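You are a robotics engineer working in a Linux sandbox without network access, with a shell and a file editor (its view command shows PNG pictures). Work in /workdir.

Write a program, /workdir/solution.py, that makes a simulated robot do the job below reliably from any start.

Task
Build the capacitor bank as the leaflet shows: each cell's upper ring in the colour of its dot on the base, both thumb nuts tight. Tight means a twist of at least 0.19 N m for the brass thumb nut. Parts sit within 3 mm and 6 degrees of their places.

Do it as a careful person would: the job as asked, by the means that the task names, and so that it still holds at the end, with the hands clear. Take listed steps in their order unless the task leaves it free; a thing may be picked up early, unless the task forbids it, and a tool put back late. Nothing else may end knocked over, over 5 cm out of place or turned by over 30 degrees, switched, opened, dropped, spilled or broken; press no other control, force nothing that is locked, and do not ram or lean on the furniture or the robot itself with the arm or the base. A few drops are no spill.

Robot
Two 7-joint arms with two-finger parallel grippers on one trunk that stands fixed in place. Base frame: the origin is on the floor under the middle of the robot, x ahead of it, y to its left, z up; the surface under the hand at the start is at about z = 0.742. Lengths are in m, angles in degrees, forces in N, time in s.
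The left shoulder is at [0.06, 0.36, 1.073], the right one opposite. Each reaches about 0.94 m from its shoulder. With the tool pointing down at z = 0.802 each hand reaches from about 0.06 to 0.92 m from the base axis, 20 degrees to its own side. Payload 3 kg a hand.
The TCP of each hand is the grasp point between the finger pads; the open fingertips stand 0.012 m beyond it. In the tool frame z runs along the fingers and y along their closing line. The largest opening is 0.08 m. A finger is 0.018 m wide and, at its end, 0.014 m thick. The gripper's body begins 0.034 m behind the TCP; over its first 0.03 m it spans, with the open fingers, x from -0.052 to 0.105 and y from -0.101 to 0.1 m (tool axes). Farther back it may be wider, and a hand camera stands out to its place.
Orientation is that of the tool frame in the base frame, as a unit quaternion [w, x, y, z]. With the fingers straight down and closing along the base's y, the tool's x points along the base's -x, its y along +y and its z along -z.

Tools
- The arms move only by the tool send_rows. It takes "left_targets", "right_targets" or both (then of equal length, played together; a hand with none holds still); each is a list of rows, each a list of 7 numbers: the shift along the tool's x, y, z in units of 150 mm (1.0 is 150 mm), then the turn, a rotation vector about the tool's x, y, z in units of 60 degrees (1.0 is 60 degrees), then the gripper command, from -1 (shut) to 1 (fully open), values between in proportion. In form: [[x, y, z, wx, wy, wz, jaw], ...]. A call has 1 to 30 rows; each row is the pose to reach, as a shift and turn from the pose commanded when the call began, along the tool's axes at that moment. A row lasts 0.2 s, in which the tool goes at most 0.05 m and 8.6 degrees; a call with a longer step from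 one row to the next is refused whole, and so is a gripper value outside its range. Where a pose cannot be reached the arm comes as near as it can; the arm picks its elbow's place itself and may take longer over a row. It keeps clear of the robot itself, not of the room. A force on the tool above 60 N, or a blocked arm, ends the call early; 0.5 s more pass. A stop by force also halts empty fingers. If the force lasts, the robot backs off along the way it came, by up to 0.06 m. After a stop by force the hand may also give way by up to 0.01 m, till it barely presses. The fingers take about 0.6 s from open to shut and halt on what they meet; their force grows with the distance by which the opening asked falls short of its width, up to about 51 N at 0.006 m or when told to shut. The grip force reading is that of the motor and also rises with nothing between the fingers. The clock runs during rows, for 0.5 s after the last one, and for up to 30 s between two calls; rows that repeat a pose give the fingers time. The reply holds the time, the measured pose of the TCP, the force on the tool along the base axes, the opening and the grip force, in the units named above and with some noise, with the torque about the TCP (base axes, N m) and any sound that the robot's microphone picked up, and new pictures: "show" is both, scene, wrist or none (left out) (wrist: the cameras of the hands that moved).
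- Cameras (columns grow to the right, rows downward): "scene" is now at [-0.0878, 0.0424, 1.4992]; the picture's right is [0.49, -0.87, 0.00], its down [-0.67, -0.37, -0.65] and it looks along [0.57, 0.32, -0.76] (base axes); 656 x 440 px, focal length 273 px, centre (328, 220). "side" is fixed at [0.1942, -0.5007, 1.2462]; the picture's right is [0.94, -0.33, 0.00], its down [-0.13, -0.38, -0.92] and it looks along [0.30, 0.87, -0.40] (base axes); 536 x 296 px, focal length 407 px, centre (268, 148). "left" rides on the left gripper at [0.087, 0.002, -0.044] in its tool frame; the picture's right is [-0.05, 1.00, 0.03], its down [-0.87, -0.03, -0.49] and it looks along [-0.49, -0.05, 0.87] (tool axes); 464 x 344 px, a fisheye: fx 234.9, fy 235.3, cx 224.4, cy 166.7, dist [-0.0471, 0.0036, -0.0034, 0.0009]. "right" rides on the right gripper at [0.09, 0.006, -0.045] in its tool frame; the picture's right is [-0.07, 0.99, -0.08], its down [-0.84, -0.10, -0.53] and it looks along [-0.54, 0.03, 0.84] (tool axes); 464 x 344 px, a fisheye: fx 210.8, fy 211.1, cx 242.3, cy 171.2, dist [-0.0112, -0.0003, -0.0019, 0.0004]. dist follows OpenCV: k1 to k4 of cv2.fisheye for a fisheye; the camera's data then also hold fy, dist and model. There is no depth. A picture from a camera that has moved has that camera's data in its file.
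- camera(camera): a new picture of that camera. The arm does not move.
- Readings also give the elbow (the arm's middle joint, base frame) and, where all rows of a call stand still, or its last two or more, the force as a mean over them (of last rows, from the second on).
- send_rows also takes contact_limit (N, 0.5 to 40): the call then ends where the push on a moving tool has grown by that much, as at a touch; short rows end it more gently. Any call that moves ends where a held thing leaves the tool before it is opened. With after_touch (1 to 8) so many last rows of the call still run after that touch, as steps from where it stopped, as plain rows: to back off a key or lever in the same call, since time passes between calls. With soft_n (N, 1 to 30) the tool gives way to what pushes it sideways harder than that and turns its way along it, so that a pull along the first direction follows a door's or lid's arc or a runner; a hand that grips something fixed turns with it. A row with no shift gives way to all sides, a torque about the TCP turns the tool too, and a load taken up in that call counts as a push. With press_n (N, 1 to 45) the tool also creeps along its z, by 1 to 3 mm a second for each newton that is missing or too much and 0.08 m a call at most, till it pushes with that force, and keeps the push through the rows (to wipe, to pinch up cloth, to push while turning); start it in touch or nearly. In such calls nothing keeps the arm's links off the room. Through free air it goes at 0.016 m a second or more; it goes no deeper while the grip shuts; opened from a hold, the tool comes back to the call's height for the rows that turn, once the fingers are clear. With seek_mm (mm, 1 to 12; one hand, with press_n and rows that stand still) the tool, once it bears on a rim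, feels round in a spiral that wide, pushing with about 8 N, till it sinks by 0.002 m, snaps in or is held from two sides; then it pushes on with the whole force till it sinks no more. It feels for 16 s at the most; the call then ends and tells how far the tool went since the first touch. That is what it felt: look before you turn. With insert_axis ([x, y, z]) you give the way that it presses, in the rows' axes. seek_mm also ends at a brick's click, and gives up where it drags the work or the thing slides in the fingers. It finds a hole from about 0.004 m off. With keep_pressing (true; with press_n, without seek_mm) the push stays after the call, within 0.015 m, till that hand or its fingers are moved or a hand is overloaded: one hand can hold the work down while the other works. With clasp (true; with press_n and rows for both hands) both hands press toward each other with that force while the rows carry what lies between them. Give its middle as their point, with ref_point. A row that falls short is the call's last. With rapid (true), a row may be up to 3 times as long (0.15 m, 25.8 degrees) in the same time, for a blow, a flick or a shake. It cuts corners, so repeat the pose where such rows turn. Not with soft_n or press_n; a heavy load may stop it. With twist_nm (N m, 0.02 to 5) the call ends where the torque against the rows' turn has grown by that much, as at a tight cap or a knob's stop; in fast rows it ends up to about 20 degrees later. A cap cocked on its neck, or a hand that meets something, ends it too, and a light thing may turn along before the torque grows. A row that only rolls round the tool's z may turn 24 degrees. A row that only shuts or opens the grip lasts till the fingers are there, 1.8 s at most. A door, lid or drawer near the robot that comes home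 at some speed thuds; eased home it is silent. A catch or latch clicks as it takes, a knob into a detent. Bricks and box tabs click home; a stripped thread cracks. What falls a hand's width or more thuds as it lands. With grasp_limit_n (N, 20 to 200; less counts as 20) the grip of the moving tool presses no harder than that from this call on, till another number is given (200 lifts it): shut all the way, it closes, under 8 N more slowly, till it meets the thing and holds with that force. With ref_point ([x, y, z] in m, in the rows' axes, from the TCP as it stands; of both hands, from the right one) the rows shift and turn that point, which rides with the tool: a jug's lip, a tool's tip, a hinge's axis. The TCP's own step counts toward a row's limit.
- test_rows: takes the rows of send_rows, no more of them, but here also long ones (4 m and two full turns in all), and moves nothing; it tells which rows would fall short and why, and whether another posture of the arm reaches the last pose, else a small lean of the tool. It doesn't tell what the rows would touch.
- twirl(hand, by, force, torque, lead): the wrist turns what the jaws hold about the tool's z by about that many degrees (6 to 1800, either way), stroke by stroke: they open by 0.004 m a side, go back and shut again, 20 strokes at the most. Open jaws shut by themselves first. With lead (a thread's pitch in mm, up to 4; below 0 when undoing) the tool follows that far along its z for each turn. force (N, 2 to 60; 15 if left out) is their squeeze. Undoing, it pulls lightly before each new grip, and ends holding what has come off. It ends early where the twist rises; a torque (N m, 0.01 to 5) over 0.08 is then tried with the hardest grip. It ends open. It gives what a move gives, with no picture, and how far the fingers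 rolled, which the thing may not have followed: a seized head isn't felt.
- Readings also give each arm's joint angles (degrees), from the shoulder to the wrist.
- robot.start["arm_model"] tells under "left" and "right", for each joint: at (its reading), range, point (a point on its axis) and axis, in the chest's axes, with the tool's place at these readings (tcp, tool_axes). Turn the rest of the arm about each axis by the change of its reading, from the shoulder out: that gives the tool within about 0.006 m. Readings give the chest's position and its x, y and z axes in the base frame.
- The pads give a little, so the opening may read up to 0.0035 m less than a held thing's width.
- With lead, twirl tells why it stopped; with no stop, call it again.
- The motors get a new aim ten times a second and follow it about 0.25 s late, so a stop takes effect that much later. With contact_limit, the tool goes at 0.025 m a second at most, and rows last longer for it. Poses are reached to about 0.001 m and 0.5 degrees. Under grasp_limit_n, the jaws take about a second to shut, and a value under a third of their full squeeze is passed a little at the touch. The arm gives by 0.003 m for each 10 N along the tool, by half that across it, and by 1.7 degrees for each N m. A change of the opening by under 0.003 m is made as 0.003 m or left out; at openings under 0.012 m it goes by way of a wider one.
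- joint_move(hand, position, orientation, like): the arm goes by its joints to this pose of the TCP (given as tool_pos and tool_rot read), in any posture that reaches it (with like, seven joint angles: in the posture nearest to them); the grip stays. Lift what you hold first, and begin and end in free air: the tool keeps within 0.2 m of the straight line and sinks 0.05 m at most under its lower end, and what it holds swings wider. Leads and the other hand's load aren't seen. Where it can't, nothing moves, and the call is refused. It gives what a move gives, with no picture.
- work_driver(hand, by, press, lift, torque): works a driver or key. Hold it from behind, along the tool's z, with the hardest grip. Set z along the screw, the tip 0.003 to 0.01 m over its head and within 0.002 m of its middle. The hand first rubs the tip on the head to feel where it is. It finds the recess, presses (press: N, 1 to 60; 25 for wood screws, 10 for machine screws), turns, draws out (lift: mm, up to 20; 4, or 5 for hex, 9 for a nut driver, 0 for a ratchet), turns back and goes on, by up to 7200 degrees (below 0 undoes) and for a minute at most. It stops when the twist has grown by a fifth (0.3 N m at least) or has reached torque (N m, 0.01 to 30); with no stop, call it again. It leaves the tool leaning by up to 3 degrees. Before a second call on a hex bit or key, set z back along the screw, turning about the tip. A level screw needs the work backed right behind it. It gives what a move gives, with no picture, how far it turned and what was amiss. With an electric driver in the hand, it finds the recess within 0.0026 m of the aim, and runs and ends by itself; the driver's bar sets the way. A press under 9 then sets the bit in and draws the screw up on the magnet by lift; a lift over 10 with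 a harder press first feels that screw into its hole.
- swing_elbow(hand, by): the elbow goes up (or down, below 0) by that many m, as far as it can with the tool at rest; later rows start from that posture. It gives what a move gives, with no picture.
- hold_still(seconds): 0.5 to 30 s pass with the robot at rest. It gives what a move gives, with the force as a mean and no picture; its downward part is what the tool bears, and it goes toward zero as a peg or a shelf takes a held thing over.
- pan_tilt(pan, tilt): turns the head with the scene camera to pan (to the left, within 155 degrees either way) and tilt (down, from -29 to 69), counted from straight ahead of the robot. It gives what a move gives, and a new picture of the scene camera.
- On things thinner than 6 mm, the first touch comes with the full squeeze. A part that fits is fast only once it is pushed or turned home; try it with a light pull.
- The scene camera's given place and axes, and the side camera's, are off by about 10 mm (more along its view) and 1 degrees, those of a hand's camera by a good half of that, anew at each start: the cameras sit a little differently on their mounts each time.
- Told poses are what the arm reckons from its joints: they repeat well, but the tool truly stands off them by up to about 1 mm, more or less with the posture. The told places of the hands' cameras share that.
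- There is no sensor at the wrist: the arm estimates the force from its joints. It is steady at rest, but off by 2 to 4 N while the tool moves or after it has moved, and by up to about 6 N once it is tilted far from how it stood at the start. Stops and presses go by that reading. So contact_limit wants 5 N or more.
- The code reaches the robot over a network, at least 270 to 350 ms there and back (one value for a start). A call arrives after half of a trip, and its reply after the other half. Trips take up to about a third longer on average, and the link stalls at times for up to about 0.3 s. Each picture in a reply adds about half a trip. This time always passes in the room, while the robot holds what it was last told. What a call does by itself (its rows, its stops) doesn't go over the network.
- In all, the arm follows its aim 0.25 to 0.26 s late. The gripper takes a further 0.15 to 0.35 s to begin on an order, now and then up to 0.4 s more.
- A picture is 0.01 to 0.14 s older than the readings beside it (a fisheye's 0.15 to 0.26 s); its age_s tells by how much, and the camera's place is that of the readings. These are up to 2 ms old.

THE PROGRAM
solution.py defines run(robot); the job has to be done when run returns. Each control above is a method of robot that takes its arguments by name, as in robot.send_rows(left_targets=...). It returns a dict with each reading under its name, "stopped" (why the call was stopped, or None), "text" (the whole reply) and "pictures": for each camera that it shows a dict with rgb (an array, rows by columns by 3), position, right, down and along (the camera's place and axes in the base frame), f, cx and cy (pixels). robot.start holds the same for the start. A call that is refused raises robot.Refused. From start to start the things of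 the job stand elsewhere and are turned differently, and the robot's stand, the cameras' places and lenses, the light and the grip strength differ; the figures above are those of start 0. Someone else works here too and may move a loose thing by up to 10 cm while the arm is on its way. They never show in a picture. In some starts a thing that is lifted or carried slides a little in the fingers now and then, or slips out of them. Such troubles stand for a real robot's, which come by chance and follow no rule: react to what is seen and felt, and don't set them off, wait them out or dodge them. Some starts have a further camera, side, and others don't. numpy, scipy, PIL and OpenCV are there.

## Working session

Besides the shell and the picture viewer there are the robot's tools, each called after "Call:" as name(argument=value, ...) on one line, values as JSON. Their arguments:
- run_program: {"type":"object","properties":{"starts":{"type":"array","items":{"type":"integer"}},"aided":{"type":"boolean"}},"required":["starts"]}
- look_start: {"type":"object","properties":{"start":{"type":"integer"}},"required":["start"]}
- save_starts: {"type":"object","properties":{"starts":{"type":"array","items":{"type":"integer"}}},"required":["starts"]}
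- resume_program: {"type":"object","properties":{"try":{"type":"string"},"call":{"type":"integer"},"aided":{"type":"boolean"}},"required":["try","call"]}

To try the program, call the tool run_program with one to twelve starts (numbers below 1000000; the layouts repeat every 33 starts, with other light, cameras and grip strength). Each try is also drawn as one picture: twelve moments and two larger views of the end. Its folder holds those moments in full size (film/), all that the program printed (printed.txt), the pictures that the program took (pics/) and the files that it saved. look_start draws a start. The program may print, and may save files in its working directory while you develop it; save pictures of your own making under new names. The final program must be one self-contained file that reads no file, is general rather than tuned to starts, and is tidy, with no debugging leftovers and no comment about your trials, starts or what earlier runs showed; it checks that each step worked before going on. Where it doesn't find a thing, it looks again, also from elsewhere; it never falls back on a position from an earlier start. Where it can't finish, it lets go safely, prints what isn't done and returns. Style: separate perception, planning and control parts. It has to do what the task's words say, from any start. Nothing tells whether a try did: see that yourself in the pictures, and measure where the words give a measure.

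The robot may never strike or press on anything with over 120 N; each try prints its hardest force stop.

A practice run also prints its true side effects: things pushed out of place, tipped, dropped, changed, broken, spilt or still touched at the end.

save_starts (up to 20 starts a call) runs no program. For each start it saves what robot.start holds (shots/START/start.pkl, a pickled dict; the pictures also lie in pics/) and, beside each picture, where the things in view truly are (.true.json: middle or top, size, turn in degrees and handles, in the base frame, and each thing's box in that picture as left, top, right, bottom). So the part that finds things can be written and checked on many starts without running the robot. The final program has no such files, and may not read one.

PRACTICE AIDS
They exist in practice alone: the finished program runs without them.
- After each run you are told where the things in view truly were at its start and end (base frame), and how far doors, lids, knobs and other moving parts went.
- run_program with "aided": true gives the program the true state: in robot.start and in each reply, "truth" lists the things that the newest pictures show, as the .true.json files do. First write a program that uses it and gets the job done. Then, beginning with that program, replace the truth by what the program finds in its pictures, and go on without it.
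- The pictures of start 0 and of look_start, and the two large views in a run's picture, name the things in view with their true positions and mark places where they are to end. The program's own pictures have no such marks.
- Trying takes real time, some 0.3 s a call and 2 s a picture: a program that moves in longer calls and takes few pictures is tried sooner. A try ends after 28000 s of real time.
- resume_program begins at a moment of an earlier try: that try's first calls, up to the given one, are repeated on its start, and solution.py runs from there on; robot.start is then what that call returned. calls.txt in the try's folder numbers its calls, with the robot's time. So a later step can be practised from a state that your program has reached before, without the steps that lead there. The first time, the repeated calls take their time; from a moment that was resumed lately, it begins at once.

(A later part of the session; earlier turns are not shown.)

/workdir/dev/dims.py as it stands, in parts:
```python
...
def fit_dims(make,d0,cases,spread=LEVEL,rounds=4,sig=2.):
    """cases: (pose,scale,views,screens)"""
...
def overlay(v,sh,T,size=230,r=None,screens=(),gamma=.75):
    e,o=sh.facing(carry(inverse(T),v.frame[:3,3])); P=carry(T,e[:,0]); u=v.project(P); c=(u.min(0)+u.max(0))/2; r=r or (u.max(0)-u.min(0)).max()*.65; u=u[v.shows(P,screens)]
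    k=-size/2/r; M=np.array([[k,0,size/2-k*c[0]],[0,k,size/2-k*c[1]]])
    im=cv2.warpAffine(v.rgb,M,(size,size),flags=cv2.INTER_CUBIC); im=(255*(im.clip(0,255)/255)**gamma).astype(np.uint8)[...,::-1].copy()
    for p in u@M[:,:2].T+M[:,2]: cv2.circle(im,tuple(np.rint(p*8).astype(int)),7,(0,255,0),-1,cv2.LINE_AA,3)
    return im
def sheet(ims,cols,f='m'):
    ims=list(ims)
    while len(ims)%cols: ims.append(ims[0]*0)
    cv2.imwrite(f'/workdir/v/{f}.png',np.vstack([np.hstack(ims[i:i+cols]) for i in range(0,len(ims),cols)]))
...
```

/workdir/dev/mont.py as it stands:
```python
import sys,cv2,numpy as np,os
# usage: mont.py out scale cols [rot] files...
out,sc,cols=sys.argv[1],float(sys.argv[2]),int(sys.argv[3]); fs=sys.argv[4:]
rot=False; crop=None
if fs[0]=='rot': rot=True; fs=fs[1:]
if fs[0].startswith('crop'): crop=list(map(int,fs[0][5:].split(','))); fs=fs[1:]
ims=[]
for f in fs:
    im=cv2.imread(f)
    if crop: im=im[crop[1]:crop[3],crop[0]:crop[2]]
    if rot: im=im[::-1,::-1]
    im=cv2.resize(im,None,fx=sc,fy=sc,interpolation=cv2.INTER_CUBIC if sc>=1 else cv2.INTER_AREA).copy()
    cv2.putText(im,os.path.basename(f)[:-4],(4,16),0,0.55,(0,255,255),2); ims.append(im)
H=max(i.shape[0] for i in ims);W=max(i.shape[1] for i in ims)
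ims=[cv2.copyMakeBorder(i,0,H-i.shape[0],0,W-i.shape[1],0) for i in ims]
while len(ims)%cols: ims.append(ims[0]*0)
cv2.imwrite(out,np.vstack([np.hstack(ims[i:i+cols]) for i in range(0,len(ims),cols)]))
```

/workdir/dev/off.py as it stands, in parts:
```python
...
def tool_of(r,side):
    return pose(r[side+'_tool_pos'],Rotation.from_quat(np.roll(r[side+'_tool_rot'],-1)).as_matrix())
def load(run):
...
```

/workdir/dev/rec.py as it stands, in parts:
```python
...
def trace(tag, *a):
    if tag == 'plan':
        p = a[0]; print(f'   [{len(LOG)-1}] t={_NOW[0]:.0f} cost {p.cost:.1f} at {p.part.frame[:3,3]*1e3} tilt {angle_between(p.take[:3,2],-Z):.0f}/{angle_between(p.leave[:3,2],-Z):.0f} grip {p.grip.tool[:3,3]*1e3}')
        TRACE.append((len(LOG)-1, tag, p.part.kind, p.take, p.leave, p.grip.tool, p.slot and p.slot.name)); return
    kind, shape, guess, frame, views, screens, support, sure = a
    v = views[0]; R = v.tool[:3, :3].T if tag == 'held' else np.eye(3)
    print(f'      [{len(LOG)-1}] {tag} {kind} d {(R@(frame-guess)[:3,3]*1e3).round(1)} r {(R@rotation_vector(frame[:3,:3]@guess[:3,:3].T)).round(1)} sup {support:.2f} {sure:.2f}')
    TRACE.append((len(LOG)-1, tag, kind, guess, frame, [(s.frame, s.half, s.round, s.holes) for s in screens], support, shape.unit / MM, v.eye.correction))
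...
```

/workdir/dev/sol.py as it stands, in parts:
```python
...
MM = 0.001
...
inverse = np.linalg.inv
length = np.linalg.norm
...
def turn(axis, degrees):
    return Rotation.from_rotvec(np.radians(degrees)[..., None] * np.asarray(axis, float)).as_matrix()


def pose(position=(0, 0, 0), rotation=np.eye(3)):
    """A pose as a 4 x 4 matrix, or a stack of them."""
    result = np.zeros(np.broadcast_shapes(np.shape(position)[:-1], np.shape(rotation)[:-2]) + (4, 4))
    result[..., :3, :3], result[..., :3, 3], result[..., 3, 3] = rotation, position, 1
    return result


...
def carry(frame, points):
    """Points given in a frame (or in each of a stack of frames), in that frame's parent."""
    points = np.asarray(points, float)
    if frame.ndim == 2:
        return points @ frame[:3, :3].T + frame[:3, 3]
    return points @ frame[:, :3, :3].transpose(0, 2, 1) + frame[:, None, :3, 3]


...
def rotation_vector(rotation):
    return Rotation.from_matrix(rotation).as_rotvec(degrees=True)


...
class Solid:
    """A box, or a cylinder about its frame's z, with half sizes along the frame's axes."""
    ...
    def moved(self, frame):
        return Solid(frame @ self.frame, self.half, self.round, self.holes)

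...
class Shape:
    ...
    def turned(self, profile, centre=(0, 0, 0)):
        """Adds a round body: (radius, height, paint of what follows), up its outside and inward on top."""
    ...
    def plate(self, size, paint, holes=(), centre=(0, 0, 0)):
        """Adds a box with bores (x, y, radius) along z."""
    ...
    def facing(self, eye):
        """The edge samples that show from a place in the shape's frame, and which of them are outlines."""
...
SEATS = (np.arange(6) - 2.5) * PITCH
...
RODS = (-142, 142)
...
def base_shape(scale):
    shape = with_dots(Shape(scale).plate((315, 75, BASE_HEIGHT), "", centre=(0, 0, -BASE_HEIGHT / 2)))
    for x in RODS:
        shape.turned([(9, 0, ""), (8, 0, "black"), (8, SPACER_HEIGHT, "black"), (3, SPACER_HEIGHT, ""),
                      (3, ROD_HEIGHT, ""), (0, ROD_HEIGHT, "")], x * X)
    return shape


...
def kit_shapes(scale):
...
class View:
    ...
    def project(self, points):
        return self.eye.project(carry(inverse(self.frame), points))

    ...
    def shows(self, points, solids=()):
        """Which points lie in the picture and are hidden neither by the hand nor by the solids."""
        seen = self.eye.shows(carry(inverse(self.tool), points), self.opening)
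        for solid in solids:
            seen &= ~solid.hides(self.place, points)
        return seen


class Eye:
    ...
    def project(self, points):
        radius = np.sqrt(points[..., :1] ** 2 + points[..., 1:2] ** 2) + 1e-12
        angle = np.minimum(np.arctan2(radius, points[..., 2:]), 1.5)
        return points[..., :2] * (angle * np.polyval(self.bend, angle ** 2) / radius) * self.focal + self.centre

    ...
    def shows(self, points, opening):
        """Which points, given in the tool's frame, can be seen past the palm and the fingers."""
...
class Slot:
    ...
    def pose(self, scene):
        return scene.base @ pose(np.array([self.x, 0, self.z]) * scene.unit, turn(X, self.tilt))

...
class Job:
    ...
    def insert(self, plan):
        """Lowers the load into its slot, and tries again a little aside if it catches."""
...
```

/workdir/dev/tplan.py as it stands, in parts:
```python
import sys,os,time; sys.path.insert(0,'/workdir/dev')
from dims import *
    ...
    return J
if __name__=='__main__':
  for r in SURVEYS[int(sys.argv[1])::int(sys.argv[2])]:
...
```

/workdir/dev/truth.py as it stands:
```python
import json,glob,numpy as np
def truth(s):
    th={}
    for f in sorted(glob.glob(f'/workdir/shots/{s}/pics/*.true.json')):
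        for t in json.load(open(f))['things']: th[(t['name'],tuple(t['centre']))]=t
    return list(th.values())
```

```bash
cd /workdir && cat > dev/show.py <<'EOF'
"""show.py run [raw] [crop=l,t,r,b] [k=scale] [c=cols] idx... : pictures of a run with the fits drawn in"""
import sys; sys.path.insert(0,'/workdir/dev')
from dims import *
def load_t(run):
    L,E,V=load(run); T=pickle.load(open(f'/workdir/runs/{run}/trace.pkl','rb'))
    for t in T:
        if t[1] in('see','base','held') and t[0] in V: V[t[0]].eye.correction=t[8]
    return L,E,V,T
def shape_of(kind,s): return base_shape(s) if kind=='base' else kit_shapes(s)[kind]
if __name__=='__main__':
    run=sys.argv[1]; a=sys.argv[2:]; o=dict(x.split('=') for x in a if '=' in x); L,E,V,T=load_t(run); k=float(o.get('k',1.4)); ims=[]
    l,t_,r,b=map(int,o.get('crop','0,0,464,344').split(','))
    for i in [int(x) for x in a if x.isdigit()]:
        v=V[i]; im=(255*(v.rgb.clip(0,255)/255)**.75).astype(np.uint8)[t_:b,l:r,::-1]; im=cv2.resize(im,None,fx=k,fy=k,interpolation=cv2.INTER_CUBIC)
        for t in T:
            if t[0]==i and t[1] in('see','base','held') and 'raw' not in a:
                sh=shape_of(t[2],t[7]); e,_=sh.facing(carry(inverse(t[4]),v.place)); P=carry(t[4],e[:,0]); P=P[v.shows(P,[Solid(*s) for s in t[5]])]
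                for p in (v.project(P)-[l,t_]+.5)*k-.5: cv2.circle(im,tuple(np.rint(p*8).astype(int)),6,{'see':(255,0,255),'base':(0,255,255),'held':(0,255,0)}[t[1]],-1,cv2.LINE_AA,3)
        cv2.putText(im,str(i),(4,16),0,.55,(0,255,255),2); ims.append(im)
    sheet(ims,min(len(ims),int(o.get('c',2))))
EOF
export OMP_NUM_THREADS=1 OPENBLAS_NUM_THREADS=1; python3 dev/show.py 011_start0 raw crop=110,110,350,290 k=2.6 97 99 111 115 154 181; python3 - <<'EOF'
import pickle
L=pickle.load(open('/workdir/runs/011_start0/log.pkl','rb'))
print(L[98][2]['text']); print(L[92][2]['text'][:900])
EOF
```

```text
clock: 156.8
left_tool_pos: [0.557, 0.4878, 0.7761]
left_tool_rot: [-0.056, 0.758, -0.647, -0.069]
left_force: [0.2, 0.4, -0.2]
left_moment: [-0.16, 0.02, 0.02]
left_grip_width: 0.0199
left_grip_force: 50.6
left_joint angles: [-3.9, 27.6, -9.4, 132.8, -16.9, 20.4, 102.7]
left_elbow: [0.2771, 0.388, 1.3152]
right_tool_pos: [0.3501, -0.4955, 1.3727]
right_tool_rot: [-0.001, 0.216, 0.976, -0.001]
right_force: [1.9, 2.0, 0.9]
right_moment: [-0.28, 0.24, 0.0]
right_grip_width: 0.08
right_grip_force: 0.1
right_joint angles: [-25.5, -33.7, 0.3, 105.6, 0.1, 108.2, -0.4]
right_elbow: [-0.036, -0.314, 1.3819]
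left joints allow a turn about the tool's z of: [340.0, -70.0]
chest position: [0.0, 0.0, 1.073]
chest axes: [[1.0, 0.0, 0.0], [0.0, 1.0, 0.0], [0.0, 0.0, 1.0]]
head pan, tilt: [29.1, 49.6]
stopped in row 10 (left hand): the force on the tool changed by as much as was asked; the commanded pose now lies on the row's line, as far along as the tool got
clock: 144.8
left_tool_pos: [0.6257, 0.168, 0.7716]
left_tool_rot: [-0.052, 0.786, -0.613, -0.069]
left_force: [0.7, 1.0, 0.2]
left_mean force: [0.56, 0.95, 0.28]
left_moment: [-0.21, -0.07, 0.1]
left_grip_width: 0.0199
left_grip_force: 51.1
left_joint angles: [53.0, 45.0, -33.3, 109.5, 24.5, 40.2, 110.7]
left_elbow: [0.2601, 0.1699, 1.247]
right_tool_pos: [0.3501, -0.4955, 1.3727]
right_tool_rot: [-0.001, 0.216, 0.976, -0.001]
right_force: [1.1, 4.0, -0.5]
right_mean force: [1.13, 4.06, -0.43]
right_moment: [-0.51, 0.19, 0.04]
right_grip_width: 0.08
right_grip_force: 0.1
right_joint angles: [-25.6, -33.7, 0.3, 105.6, 0.1, 108.2, -0.4]
right_elbow: [-0.036, -0.314, 1.3819]
left joints allow a turn about the tool's z of: [360.0, -20.0]
chest position: [0.0, 0.0, 1.073]
chest axes: [[1.0, 0.0, 0.0], [0.0, 1.0, 0.0], [0.0, 0.0, 1.0]]
head pan, tilt: [29.1, 49.6]
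```

View /workdir/v/m.png

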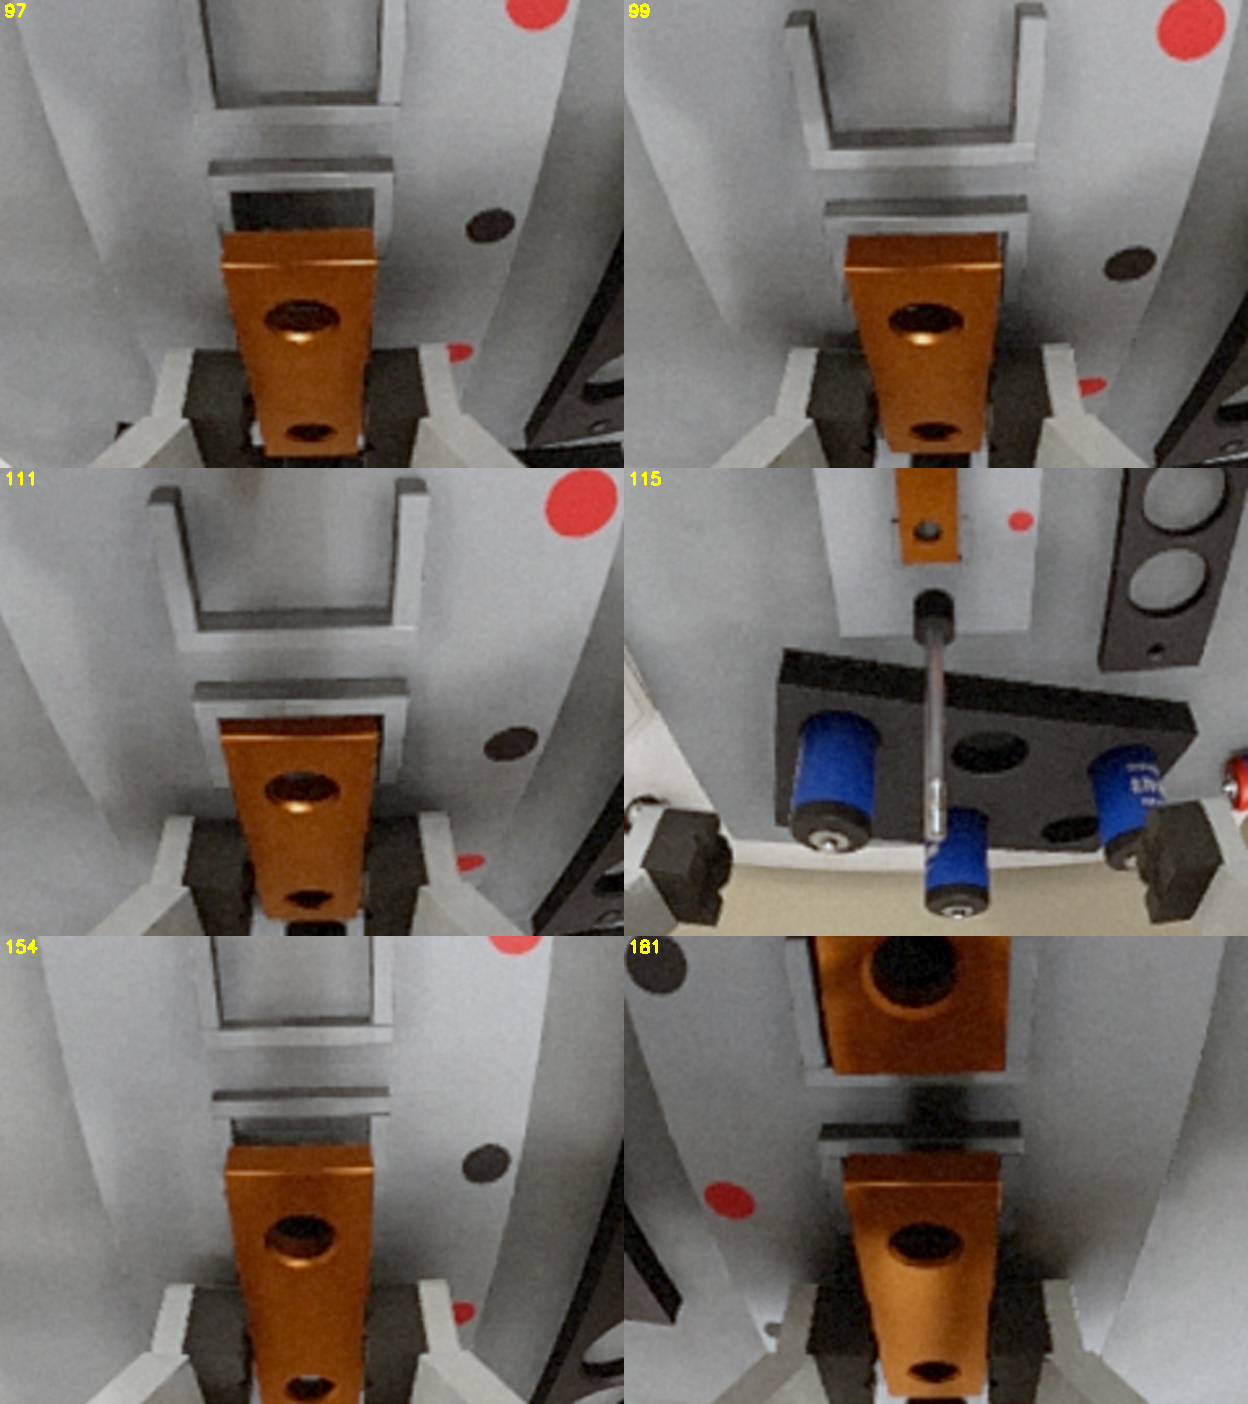

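```bash
cd /workdir && cat > /tmp/e.py <<'EOF'
import sys; sys.path.insert(0,'/workdir/dev')
from off import *
np.set_printoptions(precision=1)
L,E,V=load(sys.argv[1]); side='left'; meas=cmd=tool_of(L[0][2],side)
for i,(n,kw,r) in enumerate(L):
    if side+'_tool_pos' not in r: continue
    now=tool_of(r,side)
    if n=='joint_move' and kw['hand']==side:
        cmd=pose(kw['position'],Rotation.from_quat(np.roll(kw['orientation'],-1)).as_matrix())
        if int(sys.argv[2])<i<int(sys.argv[3]): print(i,'JM',(now-cmd)[:3,3]*1e3)
    if n=='send_rows' and side+'_targets' in kw:
        row=np.array(kw[side+'_targets'][-1]); D=pose(row[:3]*.15,turn(row[3:6],60)); cmd=cmd@D; b=meas@D
        if int(sys.argv[2])<i<int(sys.argv[3]): print(i,len(kw[side+'_targets']),'move',(b-meas)[:3,3]*1e3,'A',(now-cmd)[:3,3]*1e3,'B',(now-b)[:3,3]*1e3,rotation_vector(now[:3,:3]@b[:3,:3].T).round(2),r[side+'_force'],'STOP' if r['stopped'] else '')
        if r['stopped']: cmd=now
    meas=now
EOF
python3 /tmp/e.py 011_start0 85 165
```

```text
87 JM [-0.  -0.3 -0.2]
88 5 move [  0.    0.3 -70.6] A [ 0.1 -0.1 -0.2] B [ 0.4  0.2 -0. ] [ 0.  -0.2 -0.1] [0.8, 0.3, 0.1] 
90 3 move [0. 0. 0.] A [ 0.   0.1 -0. ] B [-0.1  0.2  0.2] [ 0. -0.  0.] [0.8, 0.2, 0.1] 
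91 14 move [ -0.8  -2.8 -61.6] A [-0.2  0.  -0.2] B [-0.4 -0.2 -0.2] [-0.1  0.1 -0. ] [0.1, 1.0, 0.2] 
92 3 move [-0. -0.  0.] A [-0.2 -0.1  0. ] B [ 0.  -0.1  0.2] [ 0.  0. -0.] [0.7, 1.0, 0.2] 
93 9 move [ -0.   -0.  132.9] A [-0.1  0.2  0. ] B [0.  0.1 0. ] [ 0.  0. -0.] [0.4, 0.1, -1.1] 
94 JM [0.  0.1 0.2]
96 7 move [   1.1   -3.3 -118.2] A [-0.2  0.4 -0.1] B [-0.3  0.1 -0.3] [-0.3 -0.1 -0.7] [-0.1, 0.4, -0.8] 
98 10 move [ -0.2   1.2 -14.3] A [0.3 0.4 4.2] B [0.5 0.1 4.3] [-0.4  0.2  0.3] [0.2, 0.4, -0.2] STOP
100 3 move [ 0. -0. 10.] A [-0.1  0.2  0.2] B [-0.1  0.2  0.2] [0. 0. 0.] [0.7, -0.7, -1.4] 
102 10 move [ -0.6  -0.3 -14.2] A [0.7 0.  4.2] B [ 0.8 -0.2  4.1] [-0.3 -0.2  0. ] [-0.4, 0.4, -1.8] STOP
104 3 move [-0.  0. 10.] A [-0.2  0.1 -0. ] B [-0.2  0.1 -0. ] [0. 0. 0.] [-0.1, 1.0, -0.6] 
106 10 move [ -0.1  -1.1 -14.2] A [-0.   0.2  4.1] B [0.2 0.1 4.1] [-0.1  0.1 -0.1] [-0.2, 0.0, 0.2] STOP
108 3 move [ 0.  0. 10.] A [-0.1  0.1 -0.3] B [-0.1  0.1 -0.3] [0.1 0.1 0. ] [0.1, 0.8, -2.6] 
110 10 move [ -0.7   2.1 -14. ] A [0.3 0.4 0.4] B [0.4 0.3 0.7] [-0.2  0.  -0.1] [0.0, 0.8, -1.2] 
112 3 move [0. 0. 0.] A [0.3 0.3 0.5] B [ 0.  -0.1  0.1] [0.5 0.2 0.1] [0.0, 1.0, -0.7] 
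113 9 move [ -0.   -0.  132.2] A [-0.6 -0.5  0. ] B [-1.6  0.  -0.5] [-0.1 -0.2 -0.1] [0.4, 1.4, -1.3] 
114 3 move [0. 0. 0.] A [-0.5 -0.5 -0.1] B [ 0.1 -0.  -0.1] [-0. -0. -0.] [0.5, 1.4, -1.3] 
116 JM [-0.4 -0.4 -0.2]
117 5 move [  0.4   0.4 -73.5] A [-0.6  0.1  0.2] B [-0.4  0.   0.3] [-0.5  0.2  0.4] [0.8, -0.1, 0.4] 
119 3 move [0. 0. 0.] A [-0.6  0.1  0.3] B [-0.  -0.   0.1] [0. 0. 0.] [0.9, -0.1, 0.3] 
120 15 move [  0.8  -0.8 -60.1] A [-0.3  0.4  0.2] B [ 0.4  0.5 -0. ] [ 0.3  0.  -0.2] [-0.3, 0.4, 0.6] 
121 3 move [0. 0. 0.] A [ 0.3 -0.4  0.1] B [ 0.6 -0.8 -0.1] [0. 0. 0.] [-0.7, 0.7, 0.3] 
122 9 move [  0.   -0.  134.1] A [-0.2 -0.  -0.2] B [-0.8  0.9 -0.4] [0. 0. 0.] [0.3, 0.5, -0.9] 
123 JM [ 0.1  0.2 -0.3]
125 8 move [  -0.5   -0.1 -128. ] A [-0.1  0.4 -0.7] B [ 0.3  0.  -0.5] [ 0.  -0.2 -0.1] [-1.0, 0.3, 0.4] 
126 8 move [  0.1  -0.1 -21.5] A [ 0.7 -0.3  2.7] B [ 0.8 -0.7  3.4] [-0.  -0.1 -0.1] [0.6, 0.2, 3.2] 
127 3 move [0. 0. 0.] A [ 0.6 -0.3  2.7] B [-0.1  0.   0. ] [ 0.  0. -0.] [0.7, 0.2, -0.3] 
128 10 move [  0.   -0.  146.6] A [0.  0.  0.3] B [-0.5  0.4 -2.4] [ 0.  0. -0.] [0.7, 0.7, -0.8] 
129 3 move [0. 0. 0.] A [ 0.  -0.1  0.1] B [ 0.  -0.1 -0.2] [ 0.  0. -0.] [0.6, 0.7, -0.8] 
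130 JM [ 0.1 -0.4  0.3]
131 5 move [ -0.1   0.4 -74.1] A [0.2 0.1 0.1] B [ 0.4  0.8 -0.2] [ 0.1 -0.2 -0.1] [0.7, 1.2, 0.1] 
133 3 move [-0. -0.  0.] A [0.2 0.1 0.3] B [0.  0.  0.2] [ 0.  -0.1  0. ] [0.7, 1.0, 0.0] 
134 14 move [ -0.5  -1.4 -59.5] A [-0.1 -0.1 -0.1] B [-0.5  0.1 -0.4] [0.2 0.2 0. ] [0.0, 1.1, -0.3] 
135 3 move [-0. -0.  0.] A [-0.2  0.  -0.2] B [-0.1  0.1 -0.1] [0. 0. 0.] [0.2, 0.8, 0.0] 
136 9 move [  0.   0. 134.] A [-0.1  0.3  0. ] B [0.1 0.3 0.2] [0. 0. 0.] [1.2, 0.2, -0.8] 
137 JM [-0.2  0.1 -0.1]
139 8 move [  -0.7    2.  -126.6] A [-0.2  0.  -0. ] B [ 0.  -0.8  0. ] [-0.3 -0.1 -0.3] [0.6, 1.0, -0.6] 
140 9 move [  0.2   0.8 -22.5] A [-0.2 -0.5  2.5] B [-0.  -0.5  2.5] [0.2 0.1 0.3] [0.3, 0.1, 0.6] STOP
141 3 move [-0. -0.  0.] A [0.  0.  0.1] B [0.  0.  0.1] [0. 0. 0.] [-0.2, 0.0, 0.9] 
142 10 move [  0.   -0.  146.9] A [-0.7  0.2 -0.1] B [-0.7  0.2 -0.2] [0. 0. 0.] [0.8, 0.3, 0.2] 
143 3 move [0. 0. 0.] A [-0.6  0.1 -0.2] B [ 0.1 -0.1 -0.1] [0. 0. 0.] [0.9, 0.4, 0.3] 
144 JM [-0.2 -0.1  0. ]
145 6 move [  0.2   0.1 -87.5] A [-0.3  0.1  0. ] B [-0.5  0.4 -0. ] [ 0.2  0.5 -0.1] [-0.1, 0.5, 0.5] 
147 3 move [0. 0. 0.] A [-0.4  0.1 -0.1] B [-0.1  0.  -0.1] [0. 0. 0.] [-0.1, 0.4, 0.5] 
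148 14 move [  0.2   1.4 -59.9] A [0.5 0.2 0.4] B [1.2 0.  0.5] [-0.1 -0.3 -0.1] [1.0, 0.7, -0.6] 
149 3 move [ 0. -0.  0.] A [0.5 0.3 0.5] B [-0.   0.1  0.1] [0. 0. 0.] [1.3, 0.7, -1.0] 
150 10 move [  0.    0.  148.2] A [ 0.  -0.1  0.3] B [-0.2 -0.4 -0.2] [-0.   0.1 -0. ] [-0.4, 0.3, -0.7] 
151 JM [ 0.2 -0.1 -0. ]
153 7 move [   0.1    0.3 -119.4] A [ 0.4 -0.1 -0.2] B [ 0.1 -0.2 -0.2] [-0.1  0.1  0.1] [0.8, 1.0, -0.8] 
155 10 move [ -0.2   1.2 -14.6] A [ 0.5 -0.3  5.3] B [ 0.  -0.2  5.6] [-0.2 -0.   0.2] [0.5, 0.8, 1.0] STOP
157 3 move [ 0.  -0.   8.8] A [-0.5  0.2  0. ] B [-0.5  0.2  0. ] [0.1 0.1 0. ] [-1.0, 1.0, -0.5] 
159 10 move [  0.2  -0.1 -14.1] A [-0.   0.5  1.1] B [0.5 0.3 1.1] [-0.1 -0.1 -0.1] [0.1, 1.0, 2.7] 
161 3 move [ 0. -0.  0.] A [0.1 0.3 0.7] B [ 0.1 -0.2 -0.4] [ 0.1 -0.1 -0. ] [0.9, -0.1, 2.4] 
162 9 move [  0.   -0.  132.5] A [-0.7 -0.4 -0.1] B [-0.7 -0.6 -0.9] [-0.1  0.1  0. ] [0.3, 2.0, -0.3] 
163 3 move [0. 0. 0.] A [-0.5 -0.4 -0.2] B [ 0.2  0.  -0.1] [ 0.  0. -0.] [0.4, 2.0, -0.5] 
```

```bash
cd /workdir && export OMP_NUM_THREADS=1 OPENBLAS_NUM_THREADS=1; grep -v KEY runs/011_start11/out.txt | head -34 | cut -c1-110 | sed 's/  */ /g'; echo; grep -v KEY runs/011_start17/out.txt | grep -A22 'cell to cell 4' | cut -c1-110 | sed 's/  */ /g';  grep -v KEY runs/011_start17/out.txt | grep -v '^ '; python3 dev/show.py 011_start0 crop=60,40,400,340 k=1.3 c=3 219 225 229 325 327 298
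```

```text
right hand: link to lower link 1
 [75] t=107 cost 3.8 at [639.46 13.07 756.17] tilt 20/20 grip [ 0. 0. 11.61]
 [78] see link d [-0.7 0.2 -0. ] r [0. 0. 0.1] sup 0.83 0.69
 grip 0.0206 0.021657361360015975
 [84] held link d [-0.8 0.3 -0.3] r [-0. -0. 0.1] sup 0.87 0.00
 [84] base base d [-0.5 -1.4 -0.4] r [ 0. -0. -0.2] sup 0.86 0.00
 [86] held link d [-0.9 -0. 0.3] r [-0. -0.1 -0.1] sup 0.92 0.00
 [86] base base d [-0.5 0.9 0.1] r [ 0. 0. -0.] sup 0.80 0.00
 tool miss [-2.18 0.2 -3.17] [ 1.9 -1. 0.9] True
 [88] held link d [ 0.4 0. -0.2] r [-0. 0.1 -0.1] sup 0.87 0.00
 in hand 0.3 3.4 0.8
 [90] held link d [-0.1 0. 0. ] r [-0.1 0.1 -0. ] sup 0.93 0.00
 [90] base base d [ 0.4 -0.3 -0.1] r [-0. 0. 0.] sup 0.75 0.00
 tool miss [-1.96 -0.1 -3.2 ] [ 0.7 -0.3 5.5] False
 [92] held link d [ 0.3 0. -0.1] r [-0. 0.1 0. ] sup 0.85 0.00
 in hand 0.3 4.0 0.6
 [94] held link d [-0.2 -0. 0.1] r [0. 0. 0.] sup 0.92 0.00
 [94] base base d [-0.4 0.1 -0.1] r [ 0. 0. -0.] sup 0.77 0.00
 tool miss [-2.07 -0.77 -3.37] [0.9 0.3 6. ] False
 [96] held link d [ 0.5 0. -0.2] r [-0. 0.1 0. ] sup 0.84 0.00
 in hand 1.1 4.0 0.5
 [98] held link d [-0.8 0. 0.3] r [0. 0.2 0. ] sup 0.88 0.00
 [98] base base d [ 0.1 -0.2 0.3] r [ 0. -0. 0.] sup 0.77 0.00
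 tool miss [-1.84 -0.76 -3.66] [ 1.5 -0.2 0.6] True
 [100] held link d [ 0.1 -0. 0. ] r [0. 0.2 0. ] sup 0.88 0.00
 in hand 1.7 3.9 0.3
 [102] held link d [ 0. 0. -0.1] r [-0.1 -0.1 -0.1] sup 0.89 0.00
 [102] base base d [-0. -0.1 -0.1] r [ 0. 0. -0.] sup 0.82 0.00
 tool miss [-2.04 -1.32 -3.53] [1. 0.9 0.8] True
 [104] held link d [ 0. -0. 0.] r [ 0.1 0.2 -0. ] sup 0.88 0.00
 in hand 2.3 4.3 0.3
 [106] held link d [-0.2 0. 0. ] r [ 0. -0.1 -0. ] sup 0.89 0.00
 [106] base base d [ 0.1 0.2 -0.1] r [ 0. -0. 0.] sup 0.80 0.00
 tool miss [-0.95 -0.24 -4.07] [ 2.1 -0.3 0.7] True

left hand: cell to cell 4
 [235] t=501 cost 0.3 at [682.74 290.94 792.92] tilt 0/0 grip [ 0. 0. -20.29]
 [238] see cell d [0.6 1.9 0. ] r [-0. 0. -0.] sup 0.72 0.38
 grip 0.0355 0.03550770431893465
 [244] held cell d [-0.1 0.2 0.8] r [-0.1 -0.6 -0. ] sup 0.77 0.00
 [244] base base d [0.4 0.6 0.2] r [ 0. -0. 0.] sup 0.89 0.00
 [244] see frame d [ 0. -0.3 0.2] r [0. 0. 0.1] sup 0.88 0.75
 [244] see link d [0.3 0.5 0. ] r [0. 0. 0.3] sup 0.87 0.71
 [246] held cell d [ 0. 0. -0.] r [-0. -0. 0.] sup 0.79 0.00
 [246] base base d [0.1 0.6 0.3] r [-0. -0. 0.] sup 0.81 0.00
 [246] see frame d [ 0. -0.1 0.3] r [0. 0. 0.1] sup 0.83 0.65
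 [246] see link d [-0.1 -1.1 -0.1] r [-0. -0. -0.8] sup 0.75 0.33
 tool miss [ -0.6 0.56 -16.87] [-0.8 0.3 -1.3] True
 [248] held cell d [ 0.1 0. -0.1] r [ 0.1 -0.1 0. ] sup 0.70 0.00
 in hand 1.6 17.3 0.3
 [250] held cell d [-0.1 -0. 0.1] r [-0. 0.1 0. ] sup 0.77 0.00
 [250] base base d [ 0.1 -0.2 -0.1] r [-0. -0. -0.] sup 0.80 0.00
 [250] see frame d [0.3 0.1 0. ] r [ 0. 0. -0.1] sup 0.82 0.64
 [250] see link d [ 0. 0.1 -0.1] r [-0. 0. 0.4] sup 0.72 0.34
 tool miss [ -0.21 -0.28 -17.23] [-2.6 1.9 -1. ] True
 [252] held cell d [ 0.1 0. -0.1] r [ 0.1 -0.1 -0. ] sup 0.72 0.00
 in hand 1.5 17.4 0.3
 [254] held cell d [-0. -0. 0.1] r [-0. 0.1 0. ] sup 0.77 0.00
right hand: link to lower link 1
lower link 1 True [ 0.39 -0.28  1.09]
right hand: link to a free spot
right hand: link to lower link 2
lower link 2 True [ 0.9  -0.82  0.52]
left hand: link to lower link 3
lower link 3 True [ 1.03 -1.38  0.65]
left hand: frame to cell frame
cell frame True [ 0.88 -0.35  0.26]
left hand: cell to a free spot
trouble: ('the fingers did not close on the cell', array([0.64, 0.46, 0.77]))
left hand: cell to a free spot
trouble: ('the fingers did not close on the cell', array([0.81, 0.42, 0.77]))
left hand: cell to a free spot
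trouble: ('the fingers did not close on the cell', array([0.81, 0.42, 0.77]))
left hand: cell to cell 4
trouble: the cell 4 does not go in
Traceback (most recent call last):
<run_path>.Trouble: the cell 4 does not go in

During handling of the above exception, another exception occurred:

Traceback (most recent call last):
<run_path>.Stuck: the cell 4 does not go in
cpu 144.1
```

View /workdir/v/m.png

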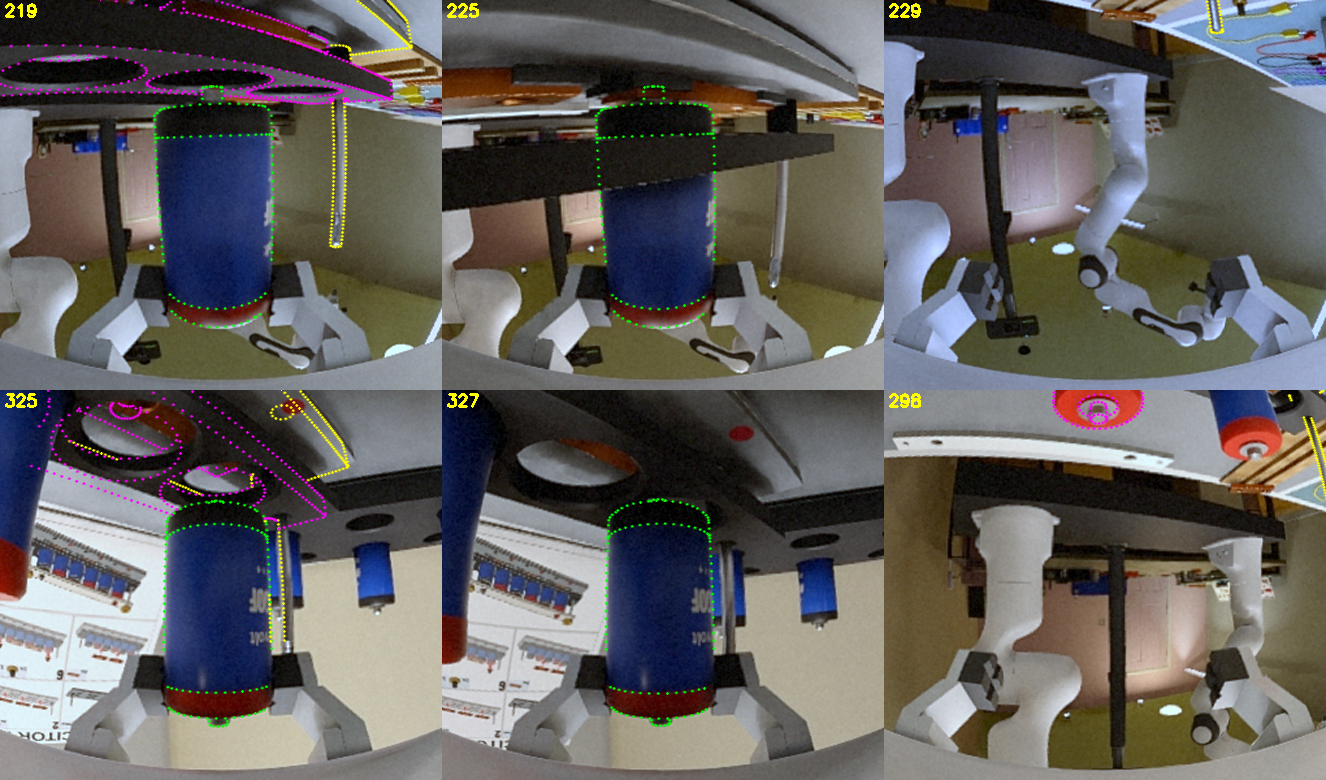

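```bash
cd /workdir && export OMP_NUM_THREADS=1 OPENBLAS_NUM_THREADS=1; python3 dev/show.py 011_start17 crop=110,70,370,310 k=2.4 c=2 246 248; cp v/m.png v/a.png;  python3 dev/show.py 011_start11 crop=110,70,370,310 k=2.4 c=2 90 92; python3 dev/mont.py v/m.png 1 1 v/a.png v/m.png; grep -v KEY runs/011_start17/out.txt | grep -A100 'cell to cell 4' | grep -E 'tool miss|in hand' | paste - - | sed 's/  */ /g'; grep -v KEY runs/011_start11/out.txt | grep -E 'tool miss|in hand' | paste - - | sed 's/  */ /g'
```

```text
 tool miss [ -0.6 0.56 -16.87] [-0.8 0.3 -1.3] True	 in hand 1.6 17.3 0.3
 tool miss [ -0.21 -0.28 -17.23] [-2.6 1.9 -1. ] True	 in hand 1.5 17.4 0.3
 tool miss [ -0.03 1.12 -17.16] [-0.1 0.3 0.1] True	 in hand 1.6 17.5 0.2
 tool miss [ -0.31 -0.21 -16.49] [-1. -1.6 -2.3] True	 in hand 1.4 16.3 0.2
 tool miss [ 0.36 -0.15 -17.35] [-1.5 -0.4 -2.5] True	 in hand 2.1 17.6 0.4
 tool miss [-0.69 -0.39 -2.69] [-1.6 -1.8 -0.1] True	 in hand 4.6 2.8 3.0
 tool miss [ -0.81 0.79 -19.24] [-1.2 0.2 -1.6] True	 in hand 3.9 19.4 0.1
 tool miss [-0.12 -0.87 -2.71] [-1.4 0.1 3.6] False	 in hand 3.1 3.4 4.9
 tool miss [-0.18 0.45 -2.78] [ 0.2 -0.3 -0.4] True	 in hand 3.7 3.1 3.1
 tool miss [ -0.58 -0.92 -17.81] [-1.3 -0.8 1.2] True	 in hand 2.2 17.8 0.0
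 tool miss [-2.18 0.2 -3.17] [ 1.9 -1. 0.9] True	 in hand 0.3 3.4 0.8
 tool miss [-1.96 -0.1 -3.2 ] [ 0.7 -0.3 5.5] False	 in hand 0.3 4.0 0.6
 tool miss [-2.07 -0.77 -3.37] [0.9 0.3 6. ] False	 in hand 1.1 4.0 0.5
 tool miss [-1.84 -0.76 -3.66] [ 1.5 -0.2 0.6] True	 in hand 1.7 3.9 0.3
 tool miss [-2.04 -1.32 -3.53] [1. 0.9 0.8] True	 in hand 2.3 4.3 0.3
 tool miss [-0.95 -0.24 -4.07] [ 2.1 -0.3 0.7] True	 in hand 0.9 4.0 0.5
 tool miss [-2.4 -0.59 -3.43] [1.2 0.6 0.2] True	 in hand 2.8 4.4 0.2
 tool miss [-1.94 -1.41 -3.75] [ 0.7 -0.5 5.2] False	 in hand 0.5 4.5 0.1
 tool miss [-1.44 -0.63 -3.8 ] [1.7 0.3 1.6] True	 in hand 2.6 4.0 0.2
 tool miss [-1.8 -1.49 -3.76] [ 0.3 -0.3 0.5] True	 in hand 3.5 4.2 0.4
```

View /workdir/v/m.png

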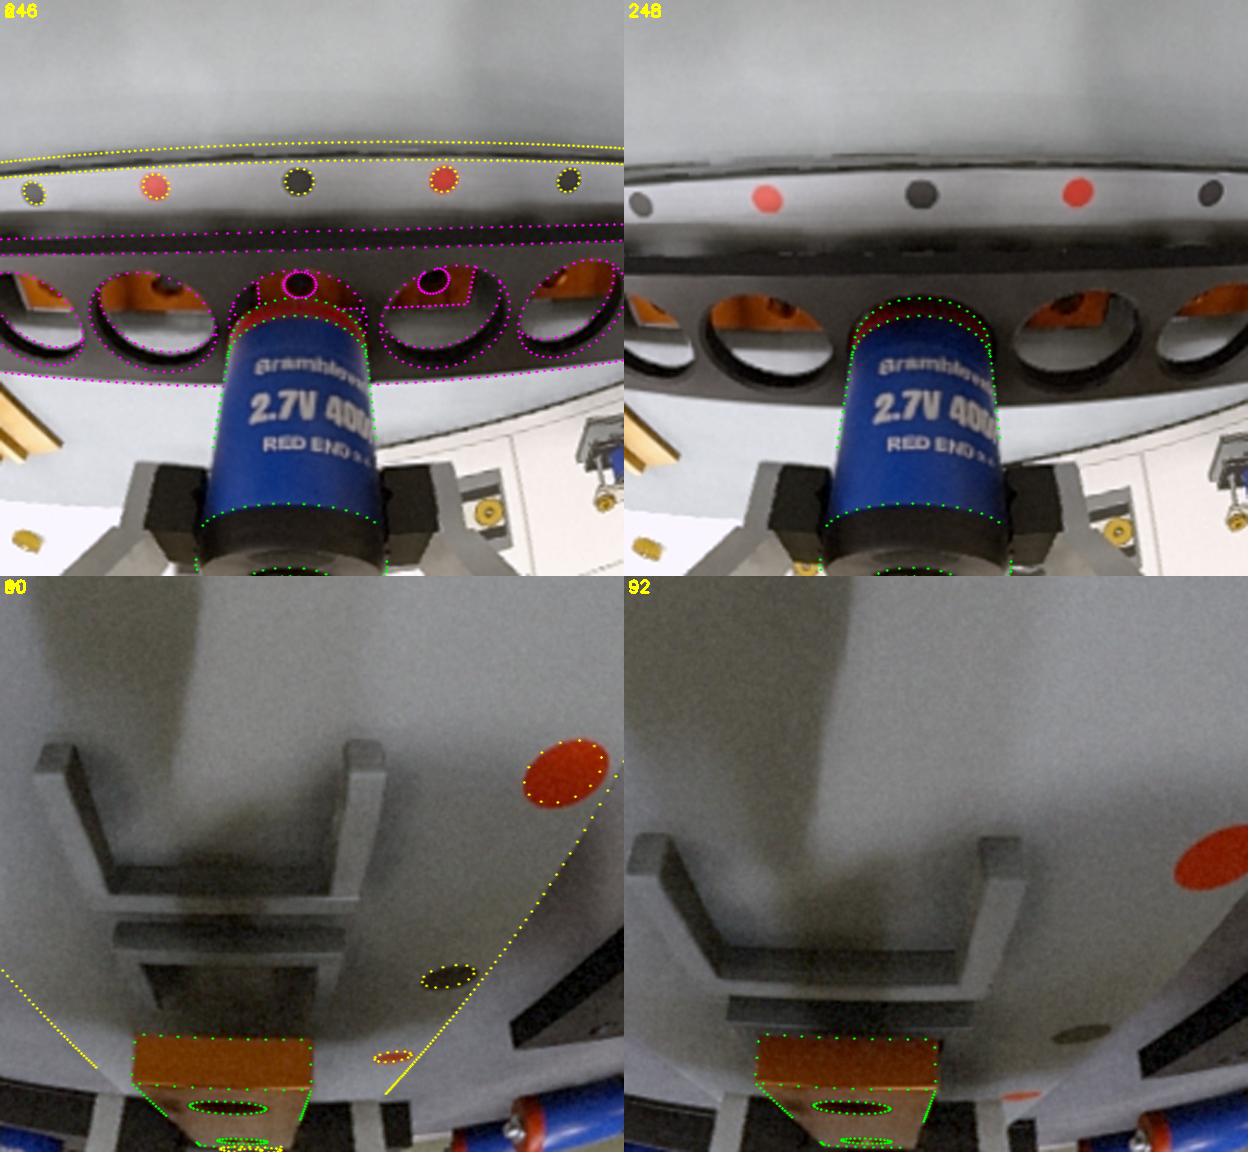

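```bash
cd /workdir && export OMP_NUM_THREADS=1 OPENBLAS_NUM_THREADS=1; cat > /tmp/d.py <<'EOF'
import sys; sys.path.insert(0,'/workdir/dev')
from show import *
class Fixed(Shape):
    def steps(self,start,end,coarse=1):
        count=max(1,round(round(length(np.subtract(end,start)),2)/self.spacing/coarse+.0137)); return np.linspace(start,end,2*count+1)[1::2]
def mk(d,s):
    Lx,W,dy,dr,px,py,t,h,ox,sr,sh_,rr,rh,rx=d
    S=Fixed(s).plate((Lx,W,14),"",centre=(0,0,-7))
    for x,p in zip(SEATS,itertools.cycle(['red','black'])): S.turned([(dr+1,0,""),(dr,0,p),(0,0,"")],np.array([x,dy,0]))
    for x in(-rx,rx): S.turned([(sr+1,0,""),(sr,0,"black"),(sr,sh_,"black"),(rr,sh_,""),(rr,rh,""),(0,rh,"")],x*X)
    for c,e in itertools.product((-84,0,84),(-1,1)):
        S.plate((t,2*(py+t),h),"",centre=(c+e*(px+t/2),0,h/2))
        for sd in(-1,1): S.plate((px-ox,t,h),"",centre=(c+e*(px+ox)/2,sd*(py+t/2),h/2))
    return S
cases=[]
for run in('011_start0','011_start11','011_start17'):
    L,E,V,T=load_t(run); held={}; n=0
    for t in T:
        if t[1]=='plan' and t[2]=='frame': break
        if t[1]=='held': held[t[0]]=[s.moved(t[4]) for s in shape_of(t[2],t[7]).solids]
        if t[1]=='base' and n<9 and (run[-2:]!='11' or n<3): n+=1; cases.append((t[4],t[7],[V[t[0]]],[Solid(*s) for s in t[5]]+held.get(t[0],[])))
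print(len(cases))
d,cs=fit_dims(mk,[315,75,-31.3,4,35.2,11,3,4,18,8,16,3,98,142],cases,np.array([2*MM]*3+[.15,.15,.3]),5)
sheet([overlay(c[2][0],mk(d,c[1]),c[0],640,r=200,screens=c[3]) for c in (cs[1],cs[10])],2)
EOF
python3 /tmp/d.py
```

```text
21
[314.15  75.05 -31.64   4.49  34.83  10.91   2.62   3.79  18.13   7.99  15.87   2.69  98.14 142.14] +- [0.46 0.05 0.04 0.02 0.02 0.02 0.02 0.03 0.04 0.07 0.12 0.06 0.29 0.25] support [0.73 0.79 0.81 0.86]
```

View /workdir/v/m.png

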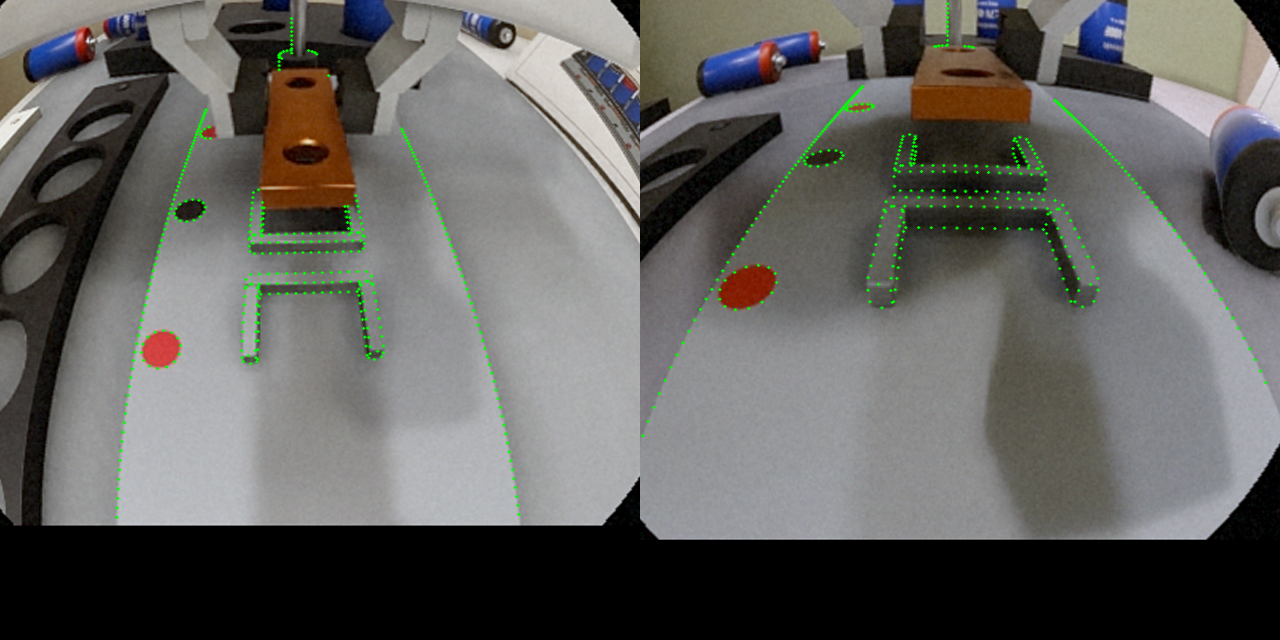

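```bash
cd /workdir && export OMP_NUM_THREADS=1 OPENBLAS_NUM_THREADS=1; cat >> dev/dims.py <<'EOF'
class Fixed(Shape):
    def steps(self,start,end,coarse=1):
        count=max(1,round(round(length(np.subtract(end,start)),2)/self.spacing/coarse+.0137)); return np.linspace(start,end,2*count+1)[1::2]
EOF
cat > /tmp/d2.py <<'EOF'
import sys; sys.path.insert(0,'/workdir/dev')
from show import *
def frame(d,s): return Fixed(s,3).plate(d[:3],'dark',[(x,0,d[3]) for x in RODS]+[(x,0,d[4]) for x in SEATS])
def link(d,s): return Fixed(s).plate(d[:3],'copper',[(x,0,d[3]) for x in(-21,21)])
def cell(d,s):
    r,rr,ring,h,ch,br,bh,sr,sh=d
    return Fixed(s,2.5).turned([(0,-sh-.5,""),(sr,-sh,""),(sr,-bh,""),(br,-bh,""),(br,-h,"black"),(rr-ch,-h,"black"),(rr,-h+ch,"black"),(r,-ring,"blue"),(r,ring,"red"),(rr,h-ch,"red"),(rr-ch,h,"red"),(br,h,""),(br,bh,""),(sr,bh,""),(sr,sh,""),(0,sh+.5,"")])
C={'frame':[],'link':[],'cell':[]}
for run in('011_start0','011_start11','011_start17'):
    L,E,V,T=load_t(run); held={}; n=0
    for t in T:
        if t[1]=='plan': n=0; continue
        n+=1
        if t[1]=='held': held[t[0]]=[s.moved(t[4]) for s in shape_of(t[2],t[7]).solids]
        if t[2] in C and t[6]>.65 and n<9: C[t[2]].append((t[4],t[7],[V[t[0]]],[Solid(*s) for s in t[5]]+(held.get(t[0],[]) if t[1]=='see' else [])))
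sp=np.array([.5*MM]*3+[.3,.3,.3]); ims=[]
for k,mk,d0 in(('frame',frame,[308,50,9,4.5,19]),('link',link,[68,20,6,5]),('cell',cell,[17.5,17.5,24,32,1.5,7.5,34,3,38.5])):
    d,cs=fit_dims(mk,d0,C[k],sp,5)
L,E,V,T=load_t('011_start0')
for i,c in((225,(228,115)),(298,(225,58)),(196,(200,150))):
    im=(255*(V[i].rgb.clip(0,255)/255)**.55).astype(np.uint8)[c[1]-40:c[1]+40,c[0]-55:c[0]+55,::-1]; ims.append(cv2.resize(im,None,fx=4,fy=4,interpolation=cv2.INTER_CUBIC)[::-1,::-1])
sheet(ims,3)
EOF
python3 /tmp/d2.py
```

```text
[307.54  49.42   9.13   5.03  19.33] +- [0.43 0.05 0.04 0.11 0.02] support [0.68 0.69 0.8  0.88]
[67.82 19.92  5.96  5.41] +- [0.08 0.03 0.03 0.02] support [0.73 0.82 0.86 0.96]
[17.39 17.36 23.89 32.11  1.31  7.81 33.9   2.78 38.76] +- [0.03 0.06 0.03 0.06 0.12 0.05 0.06 0.08 0.07] support [0.72 0.79 0.83 0.91]
```

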